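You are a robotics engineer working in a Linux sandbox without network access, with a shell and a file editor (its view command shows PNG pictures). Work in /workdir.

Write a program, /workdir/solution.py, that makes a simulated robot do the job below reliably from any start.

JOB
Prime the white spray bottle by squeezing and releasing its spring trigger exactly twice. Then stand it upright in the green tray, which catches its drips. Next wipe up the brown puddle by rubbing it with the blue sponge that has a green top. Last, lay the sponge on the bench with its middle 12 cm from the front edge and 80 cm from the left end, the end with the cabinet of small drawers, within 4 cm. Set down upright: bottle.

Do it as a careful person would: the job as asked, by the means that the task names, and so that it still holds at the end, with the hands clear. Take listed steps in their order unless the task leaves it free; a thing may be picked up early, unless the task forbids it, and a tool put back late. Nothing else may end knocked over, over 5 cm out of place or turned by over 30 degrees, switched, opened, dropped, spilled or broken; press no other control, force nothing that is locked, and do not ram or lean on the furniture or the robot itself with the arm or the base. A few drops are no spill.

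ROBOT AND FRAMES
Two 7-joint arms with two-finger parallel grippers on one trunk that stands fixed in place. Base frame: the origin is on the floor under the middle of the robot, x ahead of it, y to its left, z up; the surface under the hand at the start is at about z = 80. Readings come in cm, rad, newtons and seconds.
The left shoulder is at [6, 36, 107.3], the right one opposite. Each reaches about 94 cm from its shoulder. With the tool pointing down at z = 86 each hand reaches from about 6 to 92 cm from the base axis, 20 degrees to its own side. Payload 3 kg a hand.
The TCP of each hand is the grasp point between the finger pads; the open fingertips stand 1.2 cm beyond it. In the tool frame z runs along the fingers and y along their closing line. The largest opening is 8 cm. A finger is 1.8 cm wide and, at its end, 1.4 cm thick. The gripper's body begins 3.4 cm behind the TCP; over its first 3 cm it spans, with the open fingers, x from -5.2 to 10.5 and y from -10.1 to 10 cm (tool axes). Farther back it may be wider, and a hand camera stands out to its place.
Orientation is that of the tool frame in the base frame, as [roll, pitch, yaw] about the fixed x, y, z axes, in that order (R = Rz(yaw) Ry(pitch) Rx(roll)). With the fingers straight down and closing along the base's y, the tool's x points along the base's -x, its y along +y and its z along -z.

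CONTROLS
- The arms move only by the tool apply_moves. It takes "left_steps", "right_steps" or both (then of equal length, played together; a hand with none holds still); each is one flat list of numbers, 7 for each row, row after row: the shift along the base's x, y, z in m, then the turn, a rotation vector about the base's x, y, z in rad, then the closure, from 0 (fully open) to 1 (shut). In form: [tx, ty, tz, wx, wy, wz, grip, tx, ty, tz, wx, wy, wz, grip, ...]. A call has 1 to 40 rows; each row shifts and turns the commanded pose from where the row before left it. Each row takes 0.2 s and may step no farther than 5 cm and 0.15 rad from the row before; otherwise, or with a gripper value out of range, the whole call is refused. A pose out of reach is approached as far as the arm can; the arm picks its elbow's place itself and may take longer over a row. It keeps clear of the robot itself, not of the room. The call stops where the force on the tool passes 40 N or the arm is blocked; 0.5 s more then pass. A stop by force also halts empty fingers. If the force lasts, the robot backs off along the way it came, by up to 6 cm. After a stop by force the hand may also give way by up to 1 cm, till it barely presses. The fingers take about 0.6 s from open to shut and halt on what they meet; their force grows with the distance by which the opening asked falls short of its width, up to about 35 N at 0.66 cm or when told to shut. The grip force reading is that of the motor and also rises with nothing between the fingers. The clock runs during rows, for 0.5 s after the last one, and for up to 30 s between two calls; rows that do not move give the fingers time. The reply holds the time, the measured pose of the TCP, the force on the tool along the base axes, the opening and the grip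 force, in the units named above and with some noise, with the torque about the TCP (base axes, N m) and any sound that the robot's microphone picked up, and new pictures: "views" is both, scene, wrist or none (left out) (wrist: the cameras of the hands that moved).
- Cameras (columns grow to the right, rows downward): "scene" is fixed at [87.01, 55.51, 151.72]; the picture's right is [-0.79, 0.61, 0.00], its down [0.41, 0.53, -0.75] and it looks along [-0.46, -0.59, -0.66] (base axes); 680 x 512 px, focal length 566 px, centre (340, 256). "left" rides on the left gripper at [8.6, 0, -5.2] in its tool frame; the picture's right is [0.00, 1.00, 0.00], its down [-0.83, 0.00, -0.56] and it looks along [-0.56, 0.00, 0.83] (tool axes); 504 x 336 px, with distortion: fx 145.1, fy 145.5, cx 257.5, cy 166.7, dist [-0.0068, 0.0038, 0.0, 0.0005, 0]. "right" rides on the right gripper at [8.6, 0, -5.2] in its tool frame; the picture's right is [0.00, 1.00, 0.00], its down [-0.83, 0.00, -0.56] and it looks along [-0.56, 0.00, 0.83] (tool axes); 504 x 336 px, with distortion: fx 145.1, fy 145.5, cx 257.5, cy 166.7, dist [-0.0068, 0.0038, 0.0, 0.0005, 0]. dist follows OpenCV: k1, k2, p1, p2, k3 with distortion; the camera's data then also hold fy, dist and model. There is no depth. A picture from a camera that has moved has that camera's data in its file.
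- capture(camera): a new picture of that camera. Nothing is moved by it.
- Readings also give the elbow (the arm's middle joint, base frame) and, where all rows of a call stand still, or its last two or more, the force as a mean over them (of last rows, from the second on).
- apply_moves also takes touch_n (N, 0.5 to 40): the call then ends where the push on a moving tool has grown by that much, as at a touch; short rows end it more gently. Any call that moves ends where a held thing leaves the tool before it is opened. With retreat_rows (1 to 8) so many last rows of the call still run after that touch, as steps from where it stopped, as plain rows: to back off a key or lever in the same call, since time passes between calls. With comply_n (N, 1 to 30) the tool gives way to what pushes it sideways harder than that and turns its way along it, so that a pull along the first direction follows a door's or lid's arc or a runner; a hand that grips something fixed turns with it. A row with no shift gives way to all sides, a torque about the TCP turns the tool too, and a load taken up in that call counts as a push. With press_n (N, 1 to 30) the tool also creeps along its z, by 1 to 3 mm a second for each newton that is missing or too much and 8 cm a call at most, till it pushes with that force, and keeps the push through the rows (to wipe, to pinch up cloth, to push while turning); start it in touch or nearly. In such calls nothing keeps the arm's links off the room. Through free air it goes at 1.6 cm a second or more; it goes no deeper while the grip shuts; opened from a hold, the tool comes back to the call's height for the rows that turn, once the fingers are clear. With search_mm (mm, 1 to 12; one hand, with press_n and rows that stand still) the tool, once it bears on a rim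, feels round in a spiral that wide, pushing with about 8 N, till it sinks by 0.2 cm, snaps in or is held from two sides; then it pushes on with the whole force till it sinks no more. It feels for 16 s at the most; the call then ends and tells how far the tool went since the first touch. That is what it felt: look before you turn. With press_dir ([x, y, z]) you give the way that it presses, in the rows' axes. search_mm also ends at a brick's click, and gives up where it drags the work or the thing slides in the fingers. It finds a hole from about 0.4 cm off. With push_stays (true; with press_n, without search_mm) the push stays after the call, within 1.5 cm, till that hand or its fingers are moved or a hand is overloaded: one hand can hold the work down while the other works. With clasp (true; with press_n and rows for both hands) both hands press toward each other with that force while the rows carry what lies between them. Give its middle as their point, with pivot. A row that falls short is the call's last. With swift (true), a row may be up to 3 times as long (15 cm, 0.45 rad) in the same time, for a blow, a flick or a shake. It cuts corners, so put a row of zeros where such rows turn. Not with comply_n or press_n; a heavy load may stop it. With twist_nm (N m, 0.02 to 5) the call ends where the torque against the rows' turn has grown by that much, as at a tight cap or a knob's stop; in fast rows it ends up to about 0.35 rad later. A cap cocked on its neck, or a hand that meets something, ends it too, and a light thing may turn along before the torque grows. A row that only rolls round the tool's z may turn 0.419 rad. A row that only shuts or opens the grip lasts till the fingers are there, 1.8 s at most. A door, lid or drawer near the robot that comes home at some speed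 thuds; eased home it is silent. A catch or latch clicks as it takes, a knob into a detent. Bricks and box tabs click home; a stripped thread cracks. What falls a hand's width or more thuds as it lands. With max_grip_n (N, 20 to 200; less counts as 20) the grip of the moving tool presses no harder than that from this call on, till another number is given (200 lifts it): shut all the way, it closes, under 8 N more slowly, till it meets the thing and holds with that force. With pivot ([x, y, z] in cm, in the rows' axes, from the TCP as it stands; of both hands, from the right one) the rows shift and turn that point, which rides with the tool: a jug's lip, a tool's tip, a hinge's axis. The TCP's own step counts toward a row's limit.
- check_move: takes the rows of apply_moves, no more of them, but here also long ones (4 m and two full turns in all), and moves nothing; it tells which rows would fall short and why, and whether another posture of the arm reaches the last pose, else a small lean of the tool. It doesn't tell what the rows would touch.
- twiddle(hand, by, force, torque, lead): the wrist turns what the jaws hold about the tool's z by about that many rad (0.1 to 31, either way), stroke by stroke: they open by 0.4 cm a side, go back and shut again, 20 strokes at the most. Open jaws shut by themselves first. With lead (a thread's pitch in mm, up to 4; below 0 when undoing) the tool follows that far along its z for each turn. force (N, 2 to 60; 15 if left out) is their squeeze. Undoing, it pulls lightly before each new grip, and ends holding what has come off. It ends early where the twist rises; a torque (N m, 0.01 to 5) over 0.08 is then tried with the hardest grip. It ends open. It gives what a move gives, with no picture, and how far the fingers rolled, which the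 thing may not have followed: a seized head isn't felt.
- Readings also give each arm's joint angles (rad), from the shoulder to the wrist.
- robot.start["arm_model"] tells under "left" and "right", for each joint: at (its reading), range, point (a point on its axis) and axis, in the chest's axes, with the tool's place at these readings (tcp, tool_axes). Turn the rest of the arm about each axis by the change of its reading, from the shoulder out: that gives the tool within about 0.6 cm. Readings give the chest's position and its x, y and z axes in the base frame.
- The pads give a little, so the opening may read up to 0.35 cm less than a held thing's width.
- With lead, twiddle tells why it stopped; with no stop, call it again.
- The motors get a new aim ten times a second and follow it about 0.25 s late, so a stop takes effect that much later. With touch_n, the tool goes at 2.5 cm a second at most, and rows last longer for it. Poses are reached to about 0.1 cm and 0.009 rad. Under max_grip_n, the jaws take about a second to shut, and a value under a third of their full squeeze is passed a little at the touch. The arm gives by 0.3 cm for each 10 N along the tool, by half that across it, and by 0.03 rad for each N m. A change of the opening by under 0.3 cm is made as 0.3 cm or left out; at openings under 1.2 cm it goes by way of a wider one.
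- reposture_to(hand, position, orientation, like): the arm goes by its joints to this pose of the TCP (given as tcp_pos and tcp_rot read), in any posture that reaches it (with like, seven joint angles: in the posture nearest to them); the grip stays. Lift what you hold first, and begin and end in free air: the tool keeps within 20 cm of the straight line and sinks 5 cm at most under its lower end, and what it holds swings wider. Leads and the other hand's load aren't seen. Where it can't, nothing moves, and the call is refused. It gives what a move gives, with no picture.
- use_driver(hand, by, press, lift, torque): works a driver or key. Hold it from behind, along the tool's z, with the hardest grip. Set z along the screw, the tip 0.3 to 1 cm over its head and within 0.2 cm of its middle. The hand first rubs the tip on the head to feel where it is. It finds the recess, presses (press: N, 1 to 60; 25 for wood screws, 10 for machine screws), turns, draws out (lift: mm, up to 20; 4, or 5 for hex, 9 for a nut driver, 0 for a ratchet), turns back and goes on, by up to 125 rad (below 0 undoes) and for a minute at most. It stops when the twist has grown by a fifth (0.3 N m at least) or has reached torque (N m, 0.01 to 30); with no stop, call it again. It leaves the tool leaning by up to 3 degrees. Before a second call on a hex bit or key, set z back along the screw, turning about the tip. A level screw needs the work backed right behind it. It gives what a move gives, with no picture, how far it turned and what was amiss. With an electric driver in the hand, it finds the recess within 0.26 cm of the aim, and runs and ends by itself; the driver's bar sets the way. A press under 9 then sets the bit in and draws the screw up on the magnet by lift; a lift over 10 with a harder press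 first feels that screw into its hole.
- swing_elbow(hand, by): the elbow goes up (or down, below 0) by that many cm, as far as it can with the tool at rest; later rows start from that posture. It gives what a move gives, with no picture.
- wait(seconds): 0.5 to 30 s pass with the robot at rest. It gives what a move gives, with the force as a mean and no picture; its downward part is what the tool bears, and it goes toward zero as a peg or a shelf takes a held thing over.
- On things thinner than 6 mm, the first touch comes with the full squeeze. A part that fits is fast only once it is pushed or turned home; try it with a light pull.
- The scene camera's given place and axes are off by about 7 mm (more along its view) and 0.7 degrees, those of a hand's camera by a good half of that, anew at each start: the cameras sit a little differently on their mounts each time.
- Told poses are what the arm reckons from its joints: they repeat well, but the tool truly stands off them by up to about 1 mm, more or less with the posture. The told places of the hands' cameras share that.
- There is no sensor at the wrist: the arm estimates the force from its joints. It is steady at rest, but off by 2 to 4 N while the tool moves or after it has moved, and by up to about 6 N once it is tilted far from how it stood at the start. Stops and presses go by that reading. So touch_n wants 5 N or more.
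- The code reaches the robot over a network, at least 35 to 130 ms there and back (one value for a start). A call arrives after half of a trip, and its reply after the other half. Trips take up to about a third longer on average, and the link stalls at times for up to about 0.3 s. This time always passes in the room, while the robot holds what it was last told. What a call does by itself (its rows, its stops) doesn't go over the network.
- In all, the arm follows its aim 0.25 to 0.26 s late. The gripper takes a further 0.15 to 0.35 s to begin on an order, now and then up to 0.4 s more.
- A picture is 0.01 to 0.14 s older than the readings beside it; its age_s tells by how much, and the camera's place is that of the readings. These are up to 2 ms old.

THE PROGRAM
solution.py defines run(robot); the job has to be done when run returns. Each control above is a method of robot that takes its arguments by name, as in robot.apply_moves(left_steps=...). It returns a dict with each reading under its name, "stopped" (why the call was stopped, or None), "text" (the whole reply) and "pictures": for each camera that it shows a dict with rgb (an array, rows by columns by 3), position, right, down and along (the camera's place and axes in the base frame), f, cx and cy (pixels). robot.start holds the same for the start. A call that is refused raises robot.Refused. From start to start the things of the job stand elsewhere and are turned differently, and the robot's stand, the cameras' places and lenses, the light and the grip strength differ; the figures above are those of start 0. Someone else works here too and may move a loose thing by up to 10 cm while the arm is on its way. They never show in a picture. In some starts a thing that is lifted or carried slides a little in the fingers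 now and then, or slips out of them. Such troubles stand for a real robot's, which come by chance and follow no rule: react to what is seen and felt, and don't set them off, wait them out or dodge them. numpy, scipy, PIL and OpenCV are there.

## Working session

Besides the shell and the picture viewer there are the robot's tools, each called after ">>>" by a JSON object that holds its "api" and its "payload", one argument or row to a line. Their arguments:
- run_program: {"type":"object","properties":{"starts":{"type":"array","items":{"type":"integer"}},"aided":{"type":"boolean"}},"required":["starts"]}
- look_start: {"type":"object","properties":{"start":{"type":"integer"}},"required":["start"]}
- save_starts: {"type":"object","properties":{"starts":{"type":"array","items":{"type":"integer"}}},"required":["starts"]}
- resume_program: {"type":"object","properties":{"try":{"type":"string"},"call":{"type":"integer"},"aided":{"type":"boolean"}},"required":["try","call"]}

Start 0 reads:
t: 0.0
left_tcp_pos: [49.66, 24.61, 105.87]
left_tcp_rot: [-3.14, 0.002, 3.142]
left_force: [0.0, 0.0, 0.0]
left_torque: [0.0, 0.0, 0.0]
left_gripper_width: 8.0
left_grip_force: 0.1
left_joint angles: [0.101, -0.278, 0.147, 2.405, 0.049, 1.011, 0.216]
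left_elbow: [5.11, 34.9, 139.9]
right_tcp_pos: [61.32, -31.3, 104.77]
right_tcp_rot: [-3.142, 0.0, 3.14]
right_force: [0.0, 0.0, 0.0]
right_torque: [0.0, 0.0, 0.0]
right_gripper_width: 8.0
right_grip_force: 0.0
right_joint angles: [0.096, 0.045, -0.01, 2.075, 0.0, 1.021, 0.086]
right_elbow: [15.59, -35.2, 138.51]
chest position: [0.0, 0.0, 107.3]
chest axes: [[1.0, -0.0002, 0.0], [0.0002, 1.0, 0.0], [0.0, 0.0, 1.0]]
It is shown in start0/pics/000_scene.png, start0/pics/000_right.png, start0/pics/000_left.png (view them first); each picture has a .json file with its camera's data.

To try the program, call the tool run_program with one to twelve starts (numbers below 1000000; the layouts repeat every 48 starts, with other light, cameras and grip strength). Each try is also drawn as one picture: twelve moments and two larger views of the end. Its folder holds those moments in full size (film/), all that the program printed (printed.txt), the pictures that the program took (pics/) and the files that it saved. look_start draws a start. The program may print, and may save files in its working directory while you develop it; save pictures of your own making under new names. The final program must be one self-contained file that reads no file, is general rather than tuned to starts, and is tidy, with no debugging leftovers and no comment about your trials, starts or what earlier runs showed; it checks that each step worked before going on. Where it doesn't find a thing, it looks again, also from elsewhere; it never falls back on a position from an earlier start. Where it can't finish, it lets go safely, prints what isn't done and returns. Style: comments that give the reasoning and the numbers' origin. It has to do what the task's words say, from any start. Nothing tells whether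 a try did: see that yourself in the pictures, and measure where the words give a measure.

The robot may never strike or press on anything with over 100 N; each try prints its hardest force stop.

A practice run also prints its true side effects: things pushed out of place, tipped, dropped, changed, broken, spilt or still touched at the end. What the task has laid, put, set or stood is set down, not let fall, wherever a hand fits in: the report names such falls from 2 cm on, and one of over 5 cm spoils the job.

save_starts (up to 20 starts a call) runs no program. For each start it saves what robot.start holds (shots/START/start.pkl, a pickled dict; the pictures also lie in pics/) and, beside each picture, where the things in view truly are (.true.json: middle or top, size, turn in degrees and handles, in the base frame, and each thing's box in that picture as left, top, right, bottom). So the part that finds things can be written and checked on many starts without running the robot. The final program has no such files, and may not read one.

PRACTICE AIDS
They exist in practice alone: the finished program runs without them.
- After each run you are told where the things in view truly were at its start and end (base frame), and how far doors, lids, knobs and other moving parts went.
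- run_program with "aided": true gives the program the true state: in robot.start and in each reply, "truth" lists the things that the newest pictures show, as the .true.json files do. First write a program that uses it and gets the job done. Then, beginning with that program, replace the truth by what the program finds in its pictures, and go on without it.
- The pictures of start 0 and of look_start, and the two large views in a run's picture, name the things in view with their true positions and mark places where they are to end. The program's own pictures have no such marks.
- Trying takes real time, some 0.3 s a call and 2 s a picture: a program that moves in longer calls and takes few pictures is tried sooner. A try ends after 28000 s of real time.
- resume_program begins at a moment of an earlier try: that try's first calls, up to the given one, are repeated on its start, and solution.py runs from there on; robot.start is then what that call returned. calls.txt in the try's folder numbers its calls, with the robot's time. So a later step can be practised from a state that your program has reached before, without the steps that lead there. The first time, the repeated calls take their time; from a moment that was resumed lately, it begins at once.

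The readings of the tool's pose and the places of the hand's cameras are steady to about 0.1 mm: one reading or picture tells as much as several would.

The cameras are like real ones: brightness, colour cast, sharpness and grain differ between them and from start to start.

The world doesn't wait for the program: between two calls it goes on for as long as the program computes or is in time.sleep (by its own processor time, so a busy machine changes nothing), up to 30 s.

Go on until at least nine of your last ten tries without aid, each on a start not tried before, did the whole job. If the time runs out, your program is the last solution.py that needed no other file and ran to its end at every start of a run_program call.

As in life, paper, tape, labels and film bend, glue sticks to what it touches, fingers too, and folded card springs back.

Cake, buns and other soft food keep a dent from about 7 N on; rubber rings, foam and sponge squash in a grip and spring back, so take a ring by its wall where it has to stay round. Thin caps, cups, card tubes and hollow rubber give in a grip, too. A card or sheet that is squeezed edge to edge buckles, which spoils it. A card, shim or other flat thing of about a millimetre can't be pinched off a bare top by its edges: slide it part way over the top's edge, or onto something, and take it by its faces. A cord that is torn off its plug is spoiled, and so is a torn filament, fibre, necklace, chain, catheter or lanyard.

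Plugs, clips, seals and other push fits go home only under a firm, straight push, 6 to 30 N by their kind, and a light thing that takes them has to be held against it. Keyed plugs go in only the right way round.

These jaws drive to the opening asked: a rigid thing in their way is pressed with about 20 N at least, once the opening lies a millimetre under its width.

```bash
cd /workdir; ls -laR . | head -50; cat start0/pics/*.json; python3 -V; nproc; free -g
```

```text
.:
total 16
drwxr-xr-x  4 agent agent 4096 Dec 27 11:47 .
drwxr-xr-x 22 root  root  4096 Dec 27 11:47 ..
drwxr-xr-x  2 agent agent 4096 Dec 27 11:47 pics
drwxr-xr-x  3 agent agent 4096 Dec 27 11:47 start0

./pics:
total 8
drwxr-xr-x 2 agent agent 4096 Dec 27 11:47 .
drwxr-xr-x 4 agent agent 4096 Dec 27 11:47 ..

./start0:
total 12
drwxr-xr-x 3 agent agent 4096 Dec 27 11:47 .
drwxr-xr-x 4 agent agent 4096 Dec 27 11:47 ..
drwxr-xr-x 2 agent agent 4096 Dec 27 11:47 pics

./start0/pics:
total 948
drwxr-xr-x 2 agent agent   4096 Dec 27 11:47 .
drwxr-xr-x 3 agent agent   4096 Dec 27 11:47 ..
-rw-r--r-- 1 agent agent    270 Jan  1  1970 000_left.json
-rw-r--r-- 1 agent agent 212039 Jan  1  1970 000_left.png
-rw-r--r-- 1 agent agent    269 Jan  1  1970 000_right.json
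-rw-r--r-- 1 agent agent 206674 Jan  1  1970 000_right.png
-rw-r--r-- 1 agent agent    194 Jan  1  1970 000_scene.json
-rw-r--r-- 1 agent agent 525181 Jan  1  1970 000_scene.png
{"position": [41.05, 24.61, 111.02], "right": [-0.0001, 1.0, -0.0019], "down": [0.8261, 0.0012, 0.5634], "along": [0.5634, -0.0014, -0.8261], "f": 145.1, "cx": 257.5, "cy": 166.7, "fy": 145.5, "dist": [-0.0068, 0.0038, 0.0, 0.0005, 0], "model": "radial", "age_s": 0.029}{"position": [52.67, -31.33, 109.89], "right": [0.0019, 1.0, -0.0005], "down": [0.8265, -0.0013, 0.563], "along": [0.563, -0.0015, -0.8265], "f": 145.1, "cx": 257.5, "cy": 166.7, "fy": 145.5, "dist": [-0.0068, 0.0038, 0.0, 0.0005, 0], "model": "radial", "age_s": 0.026}{"position": [87.01, 55.51, 151.72], "right": [-0.792, 0.6105, 0.0], "down": [0.405, 0.5254, -0.7483], "along": [-0.4568, -0.5926, -0.6634], "f": 566.2, "cx": 340.0, "cy": 256.0, "age_s": 0.037}Python 3.13.15
2
               total        used        free      shared  buff/cache   available
Mem:               3           0           3           0           0           3
Swap:              0           0           0
```

View /workdir/start0/pics/000_scene.png

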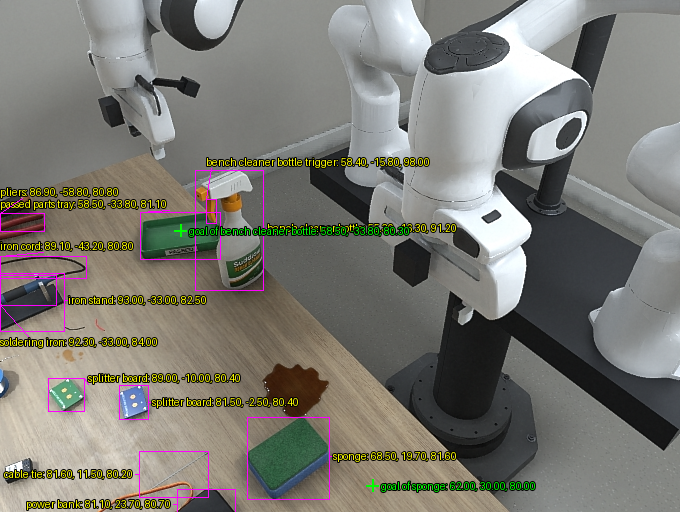

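View /workdir/start0/pics/000_left.png

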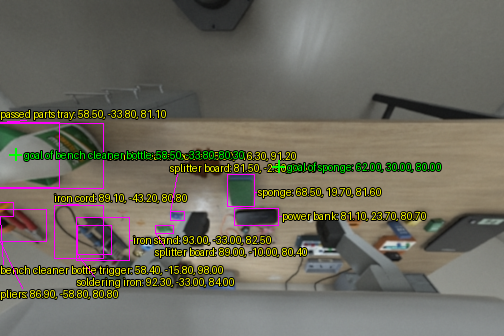

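View /workdir/start0/pics/000_right.png

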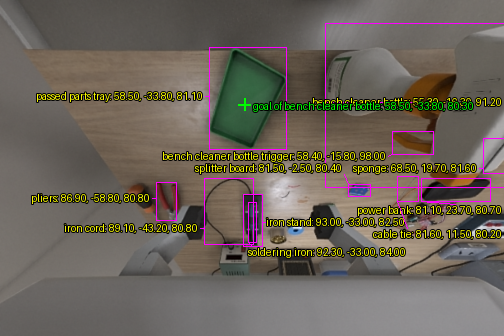

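>>> {"api": "save_starts", "payload": {
  "starts": [0,1,2,3,4,5,6,7,8,9,10,11,12,13,14,15,16,17,18,19]
}}

```text
shots/0: start.pkl, pics/000_scene.true.json, pics/000_right.true.json, pics/000_left.true.json
shots/1: start.pkl, pics/000_scene.true.json, pics/000_right.true.json, pics/000_left.true.json
shots/2: start.pkl, pics/000_scene.true.json, pics/000_right.true.json, pics/000_left.true.json
shots/3: start.pkl, pics/000_scene.true.json, pics/000_right.true.json, pics/000_left.true.json
shots/4: start.pkl, pics/000_scene.true.json, pics/000_right.true.json, pics/000_left.true.json
shots/5: start.pkl, pics/000_scene.true.json, pics/000_right.true.json, pics/000_left.true.json
shots/6: start.pkl, pics/000_scene.true.json, pics/000_right.true.json, pics/000_left.true.json
shots/7: start.pkl, pics/000_scene.true.json, pics/000_right.true.json, pics/000_left.true.json
shots/8: start.pkl, pics/000_scene.true.json, pics/000_right.true.json, pics/000_left.true.json
shots/9: start.pkl, pics/000_scene.true.json, pics/000_right.true.json, pics/000_left.true.json
shots/10: start.pkl, pics/000_scene.true.json, pics/000_right.true.json, pics/000_left.true.json
shots/11: start.pkl, pics/000_scene.true.json, pics/000_right.true.json, pics/000_left.true.json
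shots/12: start.pkl, pics/000_scene.true.json, pics/000_right.true.json, pics/000_left.true.json
shots/13: start.pkl, pics/000_scene.true.json, pics/000_right.true.json, pics/000_left.true.json
shots/14: start.pkl, pics/000_scene.true.json, pics/000_right.true.json, pics/000_left.true.json
shots/15: start.pkl, pics/000_scene.true.json, pics/000_right.true.json, pics/000_left.true.json
shots/16: start.pkl, pics/000_scene.true.json, pics/000_right.true.json, pics/000_left.true.json
shots/17: start.pkl, pics/000_scene.true.json, pics/000_right.true.json, pics/000_left.true.json
shots/18: start.pkl, pics/000_scene.true.json, pics/000_right.true.json, pics/000_left.true.json
shots/19: start.pkl, pics/000_scene.true.json, pics/000_right.true.json, pics/000_left.true.json
```

>>> {"api": "save_starts", "payload": {
  "starts": [20,21,22,23,24,25,26,27,28,29,30,31,32,33,34,35,36,37,38,39]
}}

```text
shots/20: start.pkl, pics/000_scene.true.json, pics/000_right.true.json, pics/000_left.true.json
shots/21: start.pkl, pics/000_scene.true.json, pics/000_right.true.json, pics/000_left.true.json
shots/22: start.pkl, pics/000_scene.true.json, pics/000_right.true.json, pics/000_left.true.json
shots/23: start.pkl, pics/000_scene.true.json, pics/000_right.true.json, pics/000_left.true.json
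shots/24: start.pkl, pics/000_scene.true.json, pics/000_right.true.json, pics/000_left.true.json
shots/25: start.pkl, pics/000_scene.true.json, pics/000_right.true.json, pics/000_left.true.json
shots/26: start.pkl, pics/000_scene.true.json, pics/000_right.true.json, pics/000_left.true.json
shots/27: start.pkl, pics/000_scene.true.json, pics/000_right.true.json, pics/000_left.true.json
shots/28: start.pkl, pics/000_scene.true.json, pics/000_right.true.json, pics/000_left.true.json
shots/29: start.pkl, pics/000_scene.true.json, pics/000_right.true.json, pics/000_left.true.json
shots/30: start.pkl, pics/000_scene.true.json, pics/000_right.true.json, pics/000_left.true.json
shots/31: start.pkl, pics/000_scene.true.json, pics/000_right.true.json, pics/000_left.true.json
shots/32: start.pkl, pics/000_scene.true.json, pics/000_right.true.json, pics/000_left.true.json
shots/33: start.pkl, pics/000_scene.true.json, pics/000_right.true.json, pics/000_left.true.json
shots/34: start.pkl, pics/000_scene.true.json, pics/000_right.true.json, pics/000_left.true.json
shots/35: start.pkl, pics/000_scene.true.json, pics/000_right.true.json, pics/000_left.true.json
shots/36: start.pkl, pics/000_scene.true.json, pics/000_right.true.json, pics/000_left.true.json
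shots/37: start.pkl, pics/000_scene.true.json, pics/000_right.true.json, pics/000_left.true.json
shots/38: start.pkl, pics/000_scene.true.json, pics/000_right.true.json, pics/000_left.true.json
shots/39: start.pkl, pics/000_scene.true.json, pics/000_right.true.json, pics/000_left.true.json
```

>>> {"api": "save_starts", "payload": {
  "starts": [40,41,42,43,44,45,46,47]
}}

```text
shots/40: start.pkl, pics/000_scene.true.json, pics/000_right.true.json, pics/000_left.true.json
shots/41: start.pkl, pics/000_scene.true.json, pics/000_right.true.json, pics/000_left.true.json
shots/42: start.pkl, pics/000_scene.true.json, pics/000_right.true.json, pics/000_left.true.json
shots/43: start.pkl, pics/000_scene.true.json, pics/000_right.true.json, pics/000_left.true.json
shots/44: start.pkl, pics/000_scene.true.json, pics/000_right.true.json, pics/000_left.true.json
shots/45: start.pkl, pics/000_scene.true.json, pics/000_right.true.json, pics/000_left.true.json
shots/46: start.pkl, pics/000_scene.true.json, pics/000_right.true.json, pics/000_left.true.json
shots/47: start.pkl, pics/000_scene.true.json, pics/000_right.true.json, pics/000_left.true.json
```

```bash
cd /workdir; ls -R shots/0; cat shots/0/pics/000_scene.true.json; echo; cat shots/0/pics/000_right.true.json; python3 -c "
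import pickle
s=pickle.load(open('shots/0/start.pkl','rb'))
for k,v in s.items():
    if k=='pictures':
        for c,p in v.items(): print(c,{a:(b if a!='rgb' else b.shape) for a,b in p.items()})
    else: print(k,v)
"
```

```text
shots/0:
pics
start.pkl

shots/0/pics:
000_left.json
000_left.png
000_left.true.json
000_right.json
000_right.png
000_right.true.json
000_scene.json
000_scene.png
000_scene.true.json
{"time_s": 0.0, "things": [{"name": "bench cleaner bottle trigger", "centre": [58.4, -15.8, 98.0], "handles": [[59.0, -15.7, 97.5]], "moves": "turns", "axis": [-0.16, 0.99, 0.0], "pivot": [58.0, -15.9, 100.3], "now": -0.0, "shut_open": [0.0, 20.0], "box": [206, 199, 216, 223]}, {"name": "bench cleaner bottle", "centre": [55.3, -16.3, 91.2], "size": [9.9, 5.2, 22.5], "yaw": -171.0, "tilt": 0, "foot_top_z": [80.0, 102.5], "box": [195, 170, 263, 290]}, {"name": "passed parts tray", "top": [58.5, -33.8, 80.3], "size": [13.6, 8.6], "yaw": 155.0}, {"name": "sponge", "centre": [68.5, 19.7, 81.6], "corners": [[73.0, 16.8, 80.3], [72.9, 22.7, 80.3], [64.0, 22.6, 81.7], [64.1, 16.6, 80.3]], "top_z": 83.2, "box": [247, 417, 329, 499]}, {"name": "workbench front strip", "top": [62.5, 20.0, 80.0], "size": [172.0, 23.0], "yaw": -90.0}, {"name": "passed parts tray", "centre": [58.5, -33.8, 81.1], "size": [15.0, 10.0, 2.2], "yaw": 155.0, "tilt": 0, "foot_top_z": [80.0, 82.2], "box": [140, 212, 220, 259]}, {"name": "soldering iron", "centre": [92.3, -33.0, 84.0], "size": [1.7, 19.6, 1.7], "yaw": -90.0, "tilt": 1, "foot_top_z": [83.1, 84.8], "box": [0, 275, 56, 305]}, {"name": "iron cord", "centre": [89.1, -43.2, 80.8], "corners": [[109.1, -44.1, 81.2], [78.9, -33.4, 83.0], [77.7, -39.6, 80.2], [109.1, -44.1, 81.2]], "top_z": 84.1, "box": [0, 256, 86, 278]}, {"name": "iron stand",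 "centre": [93.0, -33.0, 82.5], "size": [5.6, 20.1, 5.0], "yaw": -90.0, "tilt": 0, "foot_top_z": [80.0, 85.0], "box": [0, 273, 64, 331]}, {"name": "power bank", "centre": [81.1, 23.7, 80.7], "size": [14.0, 6.8, 1.4], "yaw": -85.0, "tilt": 0, "foot_top_z": [80.0, 81.4], "box": [177, 489, 235, 512]}, {"name": "cable tie", "centre": [81.6, 11.5, 80.2], "size": [0.4, 10.0, 0.3], "yaw": 91.0, "tilt": 0, "foot_top_z": [80.0, 80.3], "box": [139, 451, 208, 497]}, {"name": "splitter board", "centre": [89.0, -10.0, 80.4], "size": [5.0, 3.4, 0.8], "yaw": -82.0, "tilt": 0, "foot_top_z": [80.0, 80.8], "box": [48, 378, 84, 411]}, {"name": "splitter board", "centre": [81.5, -2.5, 80.4], "size": [5.0, 3.4, 0.8], "yaw": -102.0, "tilt": 0, "foot_top_z": [80.0, 80.8], "box": [119, 385, 148, 419]}, {"name": "pliers", "centre": [86.9, -58.8, 80.8], "size": [17.3, 4.0, 1.6], "yaw": -10.0, "tilt": 1, "foot_top_z": [79.8, 81.7], "handles": [[83.1, -57.3, 80.7]], "box": [0, 213, 44, 231]}]}
{"time_s": 0.0, "things": [{"name": "bench cleaner bottle trigger", "centre": [58.4, -15.8, 98.0], "handles": [[59.0, -15.7, 97.5]], "moves": "turns", "axis": [-0.16, 0.99, 0.0], "pivot": [58.0, -15.9, 100.3], "now": -0.0, "shut_open": [0.0, 20.0], "box": [392, 131, 433, 154]}, {"name": "bench cleaner bottle", "centre": [55.3, -16.3, 91.2], "size": [9.9, 5.2, 22.5], "yaw": -171.0, "tilt": 0, "foot_top_z": [80.0, 102.5], "box": [325, 23, 528, 187]}, {"name": "passed parts tray", "top": [58.5, -33.8, 80.3], "size": [13.6, 8.6], "yaw": 155.0}, {"name": "sponge", "centre": [68.5, 19.7, 81.6], "corners": [[73.0, 16.8, 80.3], [72.9, 22.7, 80.3], [64.0, 22.6, 81.7], [64.1, 16.6, 80.3]], "top_z": 83.2, "box": [483, 138, 523, 173]}, {"name": "workbench front strip", "top": [62.5, 20.0, 80.0], "size": [172.0, 23.0], "yaw":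 -90.0}, {"name": "passed parts tray", "centre": [58.5, -33.8, 81.1], "size": [15.0, 10.0, 2.2], "yaw": 155.0, "tilt": 0, "foot_top_z": [80.0, 82.2], "box": [209, 47, 286, 149]}, {"name": "soldering iron", "centre": [92.3, -33.0, 84.0], "size": [1.7, 19.6, 1.7], "yaw": -90.0, "tilt": 1, "foot_top_z": [83.1, 84.8], "box": [248, 202, 256, 242]}, {"name": "iron cord", "centre": [89.1, -43.2, 80.8], "corners": [[109.1, -44.1, 81.2], [78.9, -33.4, 83.0], [77.7, -39.6, 80.2], [109.1, -44.1, 81.2]], "top_z": 84.1, "box": [204, 178, 253, 244]}, {"name": "iron stand", "centre": [93.0, -33.0, 82.5], "size": [5.6, 20.1, 5.0], "yaw": -90.0, "tilt": 0, "foot_top_z": [80.0, 85.0], "box": [243, 194, 262, 246]}, {"name": "power bank", "centre": [81.1, 23.7, 80.7], "size": [14.0, 6.8, 1.4], "yaw": -85.0, "tilt": 0, "foot_top_z": [80.0, 81.4], "box": [421, 178, 490, 201]}, {"name": "cable tie", "centre": [81.6, 11.5, 80.2], "size": [0.4, 10.0, 0.3], "yaw": 91.0, "tilt": 0, "foot_top_z": [80.0, 80.3], "box": [397, 176, 418, 201]}, {"name": "splitter board", "centre": [89.0, -10.0, 80.4], "size": [5.0, 3.4, 0.8], "yaw": -82.0, "tilt": 0, "foot_top_z": [80.0, 80.8]}, {"name": "splitter board", "centre": [81.5, -2.5, 80.4], "size": [5.0, 3.4, 0.8], "yaw": -102.0, "tilt": 0, "foot_top_z": [80.0, 80.8], "box": [348, 184, 370, 196]}, {"name": "pliers", "centre": [86.9, -58.8, 80.8], "size": [17.3, 4.0, 1.6], "yaw": -10.0, "tilt": 1, "foot_top_z": [79.8, 81.7], "handles": [[83.1, -57.3, 80.7]], "box": [156, 182, 176, 220]}]}stopped None
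text t: 0.0
left_tcp_pos: [49.66, 24.61, 105.87]
left_tcp_rot: [-3.14, 0.002, 3.142]
left_force: [0.0, 0.0, 0.0]
left_torque: [0.0, 0.0, 0.0]
left_gripper_width: 8.0
left_grip_force: 0.1
left_joint angles: [0.101, -0.278, 0.147, 2.405, 0.049, 1.011, 0.216]
left_elbow: [5.11, 34.9, 139.9]
right_tcp_pos: [61.32, -31.3, 104.77]
right_tcp_rot: [-3.142, 0.0, 3.14]
right_force: [0.0, 0.0, 0.0]
right_torque: [0.0, 0.0, 0.0]
right_gripper_width: 8.0
right_grip_force: 0.0
right_joint angles: [0.096, 0.045, -0.01, 2.075, 0.0, 1.021, 0.086]
right_elbow: [15.59, -35.2, 138.51]
chest position: [0.0, 0.0, 107.3]
chest axes: [[1.0, -0.0002, 0.0], [0.0002, 1.0, 0.0], [0.0, 0.0, 1.0]]
t 0.0
left_tcp_pos [49.66, 24.61, 105.87]
left_tcp_rot [-3.14, 0.002, 3.142]
left_force [0.0, 0.0, 0.0]
left_torque [0.0, 0.0, 0.0]
left_gripper_width 8.0
left_grip_force 0.1
left_joint angles [0.101, -0.278, 0.147, 2.405, 0.049, 1.011, 0.216]
left_elbow [5.11, 34.9, 139.9]
right_tcp_pos [61.32, -31.3, 104.77]
right_tcp_rot [-3.142, 0.0, 3.14]
right_force [0.0, 0.0, 0.0]
right_torque [0.0, 0.0, 0.0]
right_gripper_width 8.0
right_grip_force 0.0
right_joint angles [0.096, 0.045, -0.01, 2.075, 0.0, 1.021, 0.086]
right_elbow [15.59, -35.2, 138.51]
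chest position [0.0, 0.0, 107.3]
chest axes [[1.0, -0.0002, 0.0], [0.0002, 1.0, 0.0], [0.0, 0.0, 1.0]]
scene {'position': array([ 87.01,  55.51, 151.72]), 'right': array([-0.792 ,  0.6105,  0.    ]), 'down': array([ 0.405 ,  0.5254, -0.7483]), 'along': array([-0.4568, -0.5926, -0.6634]), 'f': 566.2, 'cx': 340.0, 'cy': 256.0, 'age_s': 0.037, 'rgb': (512, 680, 3)}
right {'position': array([ 52.67, -31.33, 109.89]), 'right': array([ 1.9e-03,  1.0e+00, -5.0e-04]), 'down': array([ 0.8265, -0.0013,  0.563 ]), 'along': array([ 0.563 , -0.0015, -0.8265]), 'f': 145.1, 'cx': 257.5, 'cy': 166.7, 'fy': 145.5, 'dist': array([-0.0068,  0.0038,  0.    ,  0.0005,  0.    ]), 'model': 'radial', 'age_s': 0.026, 'rgb': (336, 504, 3)}
left {'position': array([ 41.05,  24.61, 111.02]), 'right': array([-1.0e-04,  1.0e+00, -1.9e-03]), 'down': array([0.8261, 0.0012, 0.5634]), 'along': array([ 0.5634, -0.0014, -0.8261]), 'f': 145.1, 'cx': 257.5, 'cy': 166.7, 'fy': 145.5, 'dist': array([-0.0068,  0.0038,  0.    ,  0.0005,  0.    ]), 'model': 'radial', 'age_s': 0.029, 'rgb': (336, 504, 3)}
arm_model {'left': {'at': [0.10053, -0.27768, 0.14748, 2.40506, 0.04869, 1.01055, 0.21712], 'range': [[-2.86234, 2.86234], [-1.72788, 1.72788], [-2.86234, 2.86234], [0.10472, 3.03687], [-2.86234, 2.86234], [-0.57596, 3.12414], [-3.64774, 2.07694]], 'point': [[6.0, 36.0, 0.0], [6.0, 36.0, 0.0], [-2.62, 36.87, 30.39], [5.07, 34.88, 32.63], [41.04, 26.54, 19.25], [41.04, 26.54, 19.25], [49.65, 24.63, 8.56]], 'axis': [[0.0, 0.0, -1.0], [0.1004, 0.9949, 0.0], [0.2728, -0.0275, -0.9617], [0.2398, 0.97, 0.0403], [-0.8279, 0.1827, 0.5303], [0.2148, 0.9767, -0.001], [-0.001, 0.0013, 1.0]], 'slides': [False, False, False, False, False, False, False], 'tcp': [49.66, 24.62, -1.44], 'tool_axes': [[-1.0, -0.0006, -0.001], [-0.0006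, 1.0, -0.0013], [0.001, -0.0013, -1.0]]}, 'right': {'at': [0.09564, 0.04503, -0.011, 2.07555, 0.00052, 1.02049, 0.08622], 'range': [[-2.86234, 2.86234], [-1.72788, 1.72788], [-2.86234, 2.86234], [0.10472, 3.03687], [-2.86234, 2.86234], [-0.57596, 3.12414], [-3.64774, 2.07694]], 'point': [[6.0, -36.0, 0.0], [6.0, -36.0, 0.0], [7.42, -35.86, 31.57], [15.63, -35.17, 31.2], [52.55, -32.04, 18.16], [52.55, -32.04, 18.16], [61.32, -31.3, 7.47]], 'axis': [[0.0, 0.0, 1.0], [-0.0954, 0.9954, 0.0], [0.0448, 0.0043, 0.999], [-0.0846, 0.9964, -0.0005], [0.8496, 0.0718, -0.5225], [-0.0843, 0.9964, -0.0001], [0.0005, -0.0001, -1.0]], 'slides': [False, False, False, False, False, False, False], 'tcp': [61.33, -31.3, -2.53], 'tool_axes': [[-1.0, 0.0018, -0.0005], [0.0018, 1.0, -0.0001], [0.0005, -0.0001, -1.0]]}}
```

```bash
cd /workdir; cat > lib.py <<'E'
import pickle, json, numpy as np, cv2
def load(s):
    st=pickle.load(open(f'/workdir/shots/{s}/start.pkl','rb'))
    th=[]
    seen=set()
    for c in ('scene','right','left'):
        for t in json.load(open(f'/workdir/shots/{s}/pics/000_{c}.true.json'))['things']:
            k=(t['name'],str(t.get('centre')),str(t.get('top')))
            if k not in seen: seen.add(k); th.append(t)
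    return st,th
def get(th,name,key='centre'):
    for t in th:
        if t['name']==name and key in t: return t
def sheet(ims,cols,path,labels=None):
    h=max(i.shape[0] for i in ims);w=max(i.shape[1] for i in ims)
    rows=(len(ims)+cols-1)//cols
    S=np.zeros((rows*h,cols*w,3),np.uint8)
    for k,i in enumerate(ims):
        i=i.copy()
        if labels: cv2.putText(i,str(labels[k]),(5,20),0,0.6,(255,255,0),2)
        S[k//cols*h:k//cols*h+i.shape[0],k%cols*w:k%cols*w+i.shape[1]]=i
    cv2.imwrite(path,S[...,::-1])
E
mkdir -p v; python3 -c "
from lib import *
names={}
for s in range(48):
    st,th=load(s)
    for t in th: names[t['name']]=names.get(t['name'],0)+1
    b=get(th,'bench cleaner bottle');tr=get(th,'passed parts tray');sp=get(th,'sponge');w=get(th,'workbench front strip','top');g=get(th,'bench cleaner bottle trigger')
    c=np.array(sp['corners']) if sp else None
    print(s,'B',b and (b['centre'],b['yaw'],b['size']),'T',tr and (tr['centre'][:2],tr['yaw']),'S',sp and sp['centre'],'W',w and (w['top'],w['yaw'],w['size']),st['pictures']['scene']['position'])
print(names)
for k in range(4):
    sheet([load(s)[0]['pictures']['scene']['rgb'] for s in range(k*12,k*12+12)],4,f'v/scene{k}.png',list(range(k*12,k*12+12)))
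"
```

```text
0 B ([55.3, -16.3, 91.2], -171.0, [9.9, 5.2, 22.5]) T ([58.5, -33.8], 155.0) S [68.5, 19.7, 81.6] W ([62.5, 20.0, 80.0], -90.0, [172.0, 23.0]) [ 87.01  55.51 151.72]
1 B ([64.7, -12.1, 91.2], -63.0, [9.9, 5.2, 22.5]) T ([71.1, -46.8], -72.0) S [72.3, 13.2, 81.6] W ([67.5, 15.0, 80.0], -90.0, [172.0, 23.0]) [131.    -7.42 156.79]
2 B ([72.3, 2.1, 91.2], 152.0, [9.9, 5.2, 22.5]) T ([61.8, -38.6], -15.0) S [68.1, 18.9, 81.6] W ([62.5, 20.0, 80.0], -90.0, [172.0, 23.0]) [ 88.31  59.51 145.56]
3 B ([67.0, -11.8, 91.2], 36.0, [9.9, 5.2, 22.5]) T ([73.0, -36.9], 4.0) S [70.5, 13.9, 81.6] W ([67.5, 15.0, 80.0], -90.0, [172.0, 23.0]) [132.93 -77.12 168.91]
4 B ([59.5, -13.0, 91.2], 143.0, [9.9, 5.2, 22.5]) T ([69.6, -39.2], -57.0) S [71.1, 13.6, 81.6] W ([67.5, 15.0, 80.0], -90.0, [172.0, 23.0]) [ 76.52  47.53 166.1 ]
5 B ([67.2, -30.6, 91.2], 8.0, [9.9, 5.2, 22.5]) T ([57.3, -48.0], 94.0) S [67.0, 20.0, 81.6] W ([62.5, 20.0, 80.0], -90.0, [172.0, 23.0]) [102.9   40.19 159.85]
6 B ([54.2, -8.6, 91.2], -34.0, [9.9, 5.2, 22.5]) T ([70.6, -16.7], 14.0) S [68.6, 20.0, 81.6] W ([62.5, 20.0, 80.0], -90.0, [172.0, 23.0]) [ 98.75  60.02 142.39]
7 B ([52.7, -29.5, 91.2], -86.0, [9.9, 5.2, 22.5]) T ([65.6, -16.9], -97.0) S [67.0, 15.0, 81.6] W ([62.5, 15.0, 80.0], -90.0, [172.0, 23.0]) [ 81.66  49.05 149.25]
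8 B ([59.5, -5.8, 91.2], 4.0, [9.9, 5.2, 22.5]) T ([66.0, -43.6], -101.0) S [67.0, 20.0, 81.6] W ([62.5, 20.0, 80.0], -90.0, [172.0, 23.0]) [ 82.78  70.94 192.78]
9 B ([70.2, -14.0, 91.2], -119.0, [9.9, 5.2, 22.5]) T ([66.8, -44.9], -137.0) S [77.0, 20.0, 81.6] W ([72.5, 20.0, 80.0], -90.0, [172.0, 23.0]) [120.31 -74.47 191.09]
10 B ([71.2, 1.3, 91.2], 73.0, [9.9, 5.2, 22.5]) T ([61.8, -15.1], -158.0) S [72.0, 25.0, 81.6] W ([67.5, 25.0, 80.0], -90.0, [172.0, 23.0]) [111.79 -16.55 151.59]
11 B ([58.1, -27.1, 91.2], 79.0, [9.9, 5.2, 22.5]) T ([68.1, -52.9], -70.0) S [67.0, 20.0, 81.6] W ([62.5, 20.0, 80.0], -90.0, [172.0, 23.0]) [111.17 -74.96 151.03]
12 B ([74.6, -5.5, 91.2], -134.0, [9.9, 5.2, 22.5]) T ([66.8, -32.7], 154.0) S [72.0, 25.0, 81.6] W ([67.5, 25.0, 80.0], -90.0, [172.0, 23.0]) [130.21 -14.46 151.1 ]
13 B ([78.9, 5.5, 91.2], -104.0, [9.9, 5.2, 22.5]) T ([67.3, -19.1], 30.0) S [72.0, 20.0, 81.6] W ([67.5, 20.0, 80.0], -90.0, [172.0, 23.0]) [115.73  33.82 148.9 ]
14 B ([70.9, 10.7, 91.2], -89.0, [9.9, 5.2, 22.5]) T ([60.1, -43.3], -74.0) S [67.0, 25.0, 81.6] W ([62.5, 25.0, 80.0], -90.0, [172.0, 23.0]) [108.78  89.95 222.72]
15 B ([66.1, -25.1, 91.2], 140.0, [9.9, 5.2, 22.5]) T ([65.7, -49.2], -112.0) S [72.0, 15.0, 81.6] W ([67.5, 15.0, 80.0], -90.0, [172.0, 23.0]) [126.84 -11.   161.77]
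16 B ([79.7, -6.1, 91.2], -177.0, [9.9, 5.2, 22.5]) T ([72.1, -22.0], 130.0) S [72.0, 25.0, 81.6] W ([67.5, 25.0, 80.0], -90.0, [172.0, 23.0]) [ 68.1   74.45 143.18]
17 B ([77.3, -0.2, 91.2], -31.0, [9.9, 5.2, 22.5]) T ([64.6, -27.0], 67.0) S [70.6, 19.8, 81.6] W ([67.5, 20.0, 80.0], -90.0, [172.0, 23.0]) [122.69  24.92 146.8 ]
18 B ([67.9, -2.8, 91.2], -24.0, [9.9, 5.2, 22.5]) T ([72.6, -42.0], -162.0) S [77.0, 20.0, 81.6] W ([72.5, 20.0, 80.0], -90.0, [172.0, 23.0]) [119.54  72.46 176.07]
19 B ([61.8, -16.7, 91.2], -9.0, [9.9, 5.2, 22.5]) T ([64.7, -32.6], 110.0) S [71.5, 19.2, 81.6] W ([67.5, 20.0, 80.0], -90.0, [172.0, 23.0]) [ 11.65 -62.12 145.52]
20 B ([75.9, -18.6, 91.2], 90.0, [9.9, 5.2, 22.5]) T None S [73.1, 21.4, 81.6] W ([67.5, 20.0, 80.0], -90.0, [172.0, 23.0]) [130.12  17.32 155.96]
21 B ([80.2, -18.7, 91.2], -73.0, [9.9, 5.2, 22.5]) T ([69.0, -25.2], 86.0) S [77.0, 20.0, 81.6] W ([72.5, 20.0, 80.0], -90.0, [172.0, 23.0]) [ 92.37  47.74 158.67]
22 B ([77.6, -21.6, 91.2], 145.0, [9.9, 5.2, 22.5]) T ([72.0, -39.8], -38.0) S [72.0, 20.0, 81.6] W ([67.5, 20.0, 80.0], -90.0, [172.0, 23.0]) [125.83  14.17 161.19]
23 B ([70.0, -15.9, 91.2], 131.0, [9.9, 5.2, 22.5]) T ([67.8, -38.7], 13.0) S [72.0, 15.0, 81.6] W ([67.5, 15.0, 80.0], -90.0, [172.0, 23.0]) [123.37  20.62 150.71]
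24 B ([68.1, -5.2, 91.2], -13.0, [9.9, 5.2, 22.5]) T ([71.0, -28.6], -99.0) S [70.2, 14.7, 81.6] W ([67.5, 15.0, 80.0], -90.0, [172.0, 23.0]) [ 75.3   51.14 164.94]
25 B ([70.2, -8.7, 91.2], -167.0, [9.9, 5.2, 22.5]) T ([70.3, -32.6], 142.0) S [77.9, 16.1, 81.6] W ([72.5, 15.0, 80.0], -90.0, [172.0, 23.0]) [101.7   52.46 145.57]
26 B ([53.8, -20.2, 91.2], -98.0, [9.9, 5.2, 22.5]) T ([67.6, -29.6], 112.0) S [67.3, 13.8, 81.6] W ([62.5, 15.0, 80.0], -90.0, [172.0, 23.0]) [119.43  -3.33 154.45]
27 B ([68.4, -7.7, 91.2], 57.0, [9.9, 5.2, 22.5]) T ([54.2, -38.6], -87.0) S [68.9, 20.2, 81.6] W ([62.5, 20.0, 80.0], -90.0, [172.0, 23.0]) [104.68 -54.92 166.39]
28 B ([84.2, -27.1, 91.2], -111.0, [9.9, 5.2, 22.5]) T ([69.0, -30.4], -164.0) S [78.3, 14.1, 81.6] W ([72.5, 15.0, 80.0], -90.0, [172.0, 23.0]) [ 28.19 -62.76 142.65]
29 B ([65.2, -7.6, 91.2], 53.0, [9.9, 5.2, 22.5]) T ([70.2, -38.8], 123.0) S [72.0, 25.0, 81.6] W ([67.5, 25.0, 80.0], -90.0, [172.0, 23.0]) [124.28 -74.34 184.29]
30 B ([70.1, 5.7, 91.2], -172.0, [9.9, 5.2, 22.5]) T ([64.4, -44.8], 157.0) S [67.0, 25.0, 81.6] W ([62.5, 25.0, 80.0], -90.0, [172.0, 23.0]) [118.87 102.5  209.35]
31 B ([62.1, -27.4, 91.2], -117.0, [9.9, 5.2, 22.5]) T ([59.8, -52.2], 174.0) S [67.0, 15.0, 81.6] W ([62.5, 15.0, 80.0], -90.0, [172.0, 23.0]) [ 119.93 -113.84  216.38]
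32 B ([83.8, 1.4, 91.2], -164.0, [9.9, 5.2, 22.5]) T None S [77.0, 15.0, 81.6] W ([72.5, 15.0, 80.0], -90.0, [172.0, 23.0]) [108.3  113.51 196.6 ]
33 B ([56.7, -0.7, 91.2], -27.0, [9.9, 5.2, 22.5]) T ([56.8, -23.9], 6.0) S [65.9, 24.4, 81.6] W ([62.5, 25.0, 80.0], -90.0, [172.0, 23.0]) [121.51  21.83 139.02]
34 B ([58.9, 1.7, 91.2], -64.0, [9.9, 5.2, 22.5]) T ([71.6, -18.7], 81.0) S [67.0, 25.0, 81.6] W ([62.5, 25.0, 80.0], -90.0, [172.0, 23.0]) [ 78.45  74.74 141.67]
35 B ([59.9, -7.5, 91.2], 167.0, [9.9, 5.2, 22.5]) T ([73.8, -40.3], -176.0) S [72.0, 20.0, 81.6] W ([67.5, 20.0, 80.0], -90.0, [172.0, 23.0]) [128.24  20.01 151.54]
36 B ([74.5, -6.3, 91.2], -132.0, [9.9, 5.2, 22.5]) T ([76.3, -22.9], -129.0) S [75.9, 19.2, 81.6] W ([72.5, 20.0, 80.0], -90.0, [172.0, 23.0]) [115.49 -67.49 183.32]
37 B ([78.1, 1.1, 91.2], 158.0, [9.9, 5.2, 22.5]) T ([71.2, -32.5], 51.0) S [73.6, 16.0, 81.6] W ([67.5, 15.0, 80.0], -90.0, [172.0, 23.0]) [106.2   48.15 153.63]
38 B ([73.3, -25.0, 91.2], -26.0, [9.9, 5.2, 22.5]) T ([69.2, -46.3], 50.0) S [77.0, 20.0, 81.6] W ([72.5, 20.0, 80.0], -90.0, [172.0, 23.0]) [130.34   9.97 160.14]
39 B ([60.9, -5.7, 91.2], -54.0, [9.9, 5.2, 22.5]) T ([64.4, -50.1], 103.0) S [72.7, 18.4, 81.6] W ([67.5, 20.0, 80.0], -90.0, [172.0, 23.0]) [ 80.45  39.96 172.77]
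40 B ([53.9, -10.9, 91.2], 108.0, [9.9, 5.2, 22.5]) T ([56.1, -42.8], -123.0) S [67.0, 20.0, 81.6] W ([62.5, 20.0, 80.0], -90.0, [172.0, 23.0]) [112.24  49.36 191.41]
41 B ([74.7, -1.0, 91.2], -151.0, [9.9, 5.2, 22.5]) T ([72.4, -33.3], -66.0) S [72.0, 20.0, 81.6] W ([67.5, 20.0, 80.0], -90.0, [172.0, 23.0]) [ 96.39  60.98 147.87]
42 B ([58.4, -10.5, 91.2], -5.0, [9.9, 5.2, 22.5]) T ([59.6, -52.4], 159.0) S [67.6, 20.9, 81.6] W ([62.5, 20.0, 80.0], -90.0, [172.0, 23.0]) [112.85  81.96 164.77]
43 B ([67.2, -9.1, 91.2], 15.0, [9.9, 5.2, 22.5]) T None S [77.0, 20.0, 81.6] W ([72.5, 20.0, 80.0], -90.0, [172.0, 23.0]) [ 89.87  61.96 150.53]
44 B ([84.1, -5.4, 91.2], -103.0, [9.9, 5.2, 22.5]) T ([69.3, -27.5], 36.0) S [77.5, 23.2, 81.6] W ([72.5, 25.0, 80.0], -90.0, [172.0, 23.0]) [123.87 -36.95 148.94]
45 B ([66.3, -4.2, 91.2], 45.0, [9.9, 5.2, 22.5]) T ([69.5, -47.2], 128.0) S [77.0, 25.0, 81.6] W ([72.5, 25.0, 80.0], -90.0, [172.0, 23.0]) [108.96 -50.91 170.28]
46 B ([61.2, -6.1, 91.2], 75.0, [9.9, 5.2, 22.5]) T ([73.6, -19.6], 14.0) S [72.0, 27.0, 81.6] W ([67.5, 25.0, 80.0], -90.0, [172.0, 23.0]) [126.88  34.07 144.68]
47 B ([74.1, -6.7, 91.2], 171.0, [9.9, 5.2, 22.5]) T ([67.2, -48.4], -5.0) S [72.0, 20.0, 81.6] W ([67.5, 20.0, 80.0], -90.0, [172.0, 23.0]) [  77.17 -112.4   230.38]
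{'bench cleaner bottle trigger': 48, 'bench cleaner bottle': 48, 'passed parts tray': 93, 'sponge': 48, 'workbench front strip': 48, 'soldering iron': 20, 'iron cord': 4, 'iron stand': 3, 'power bank': 34, 'cable tie': 26, 'splitter board': 32, 'pliers': 1, 'small nylon gear': 11, 'big speed controller': 14, 'brass standoff': 6, 'number two micro servo': 14, 'servo lead': 13, 'signal lead': 6, 'number one micro servo': 3, 'wire offcut': 14, 'motor wire': 8, 'servo holder': 1}
```

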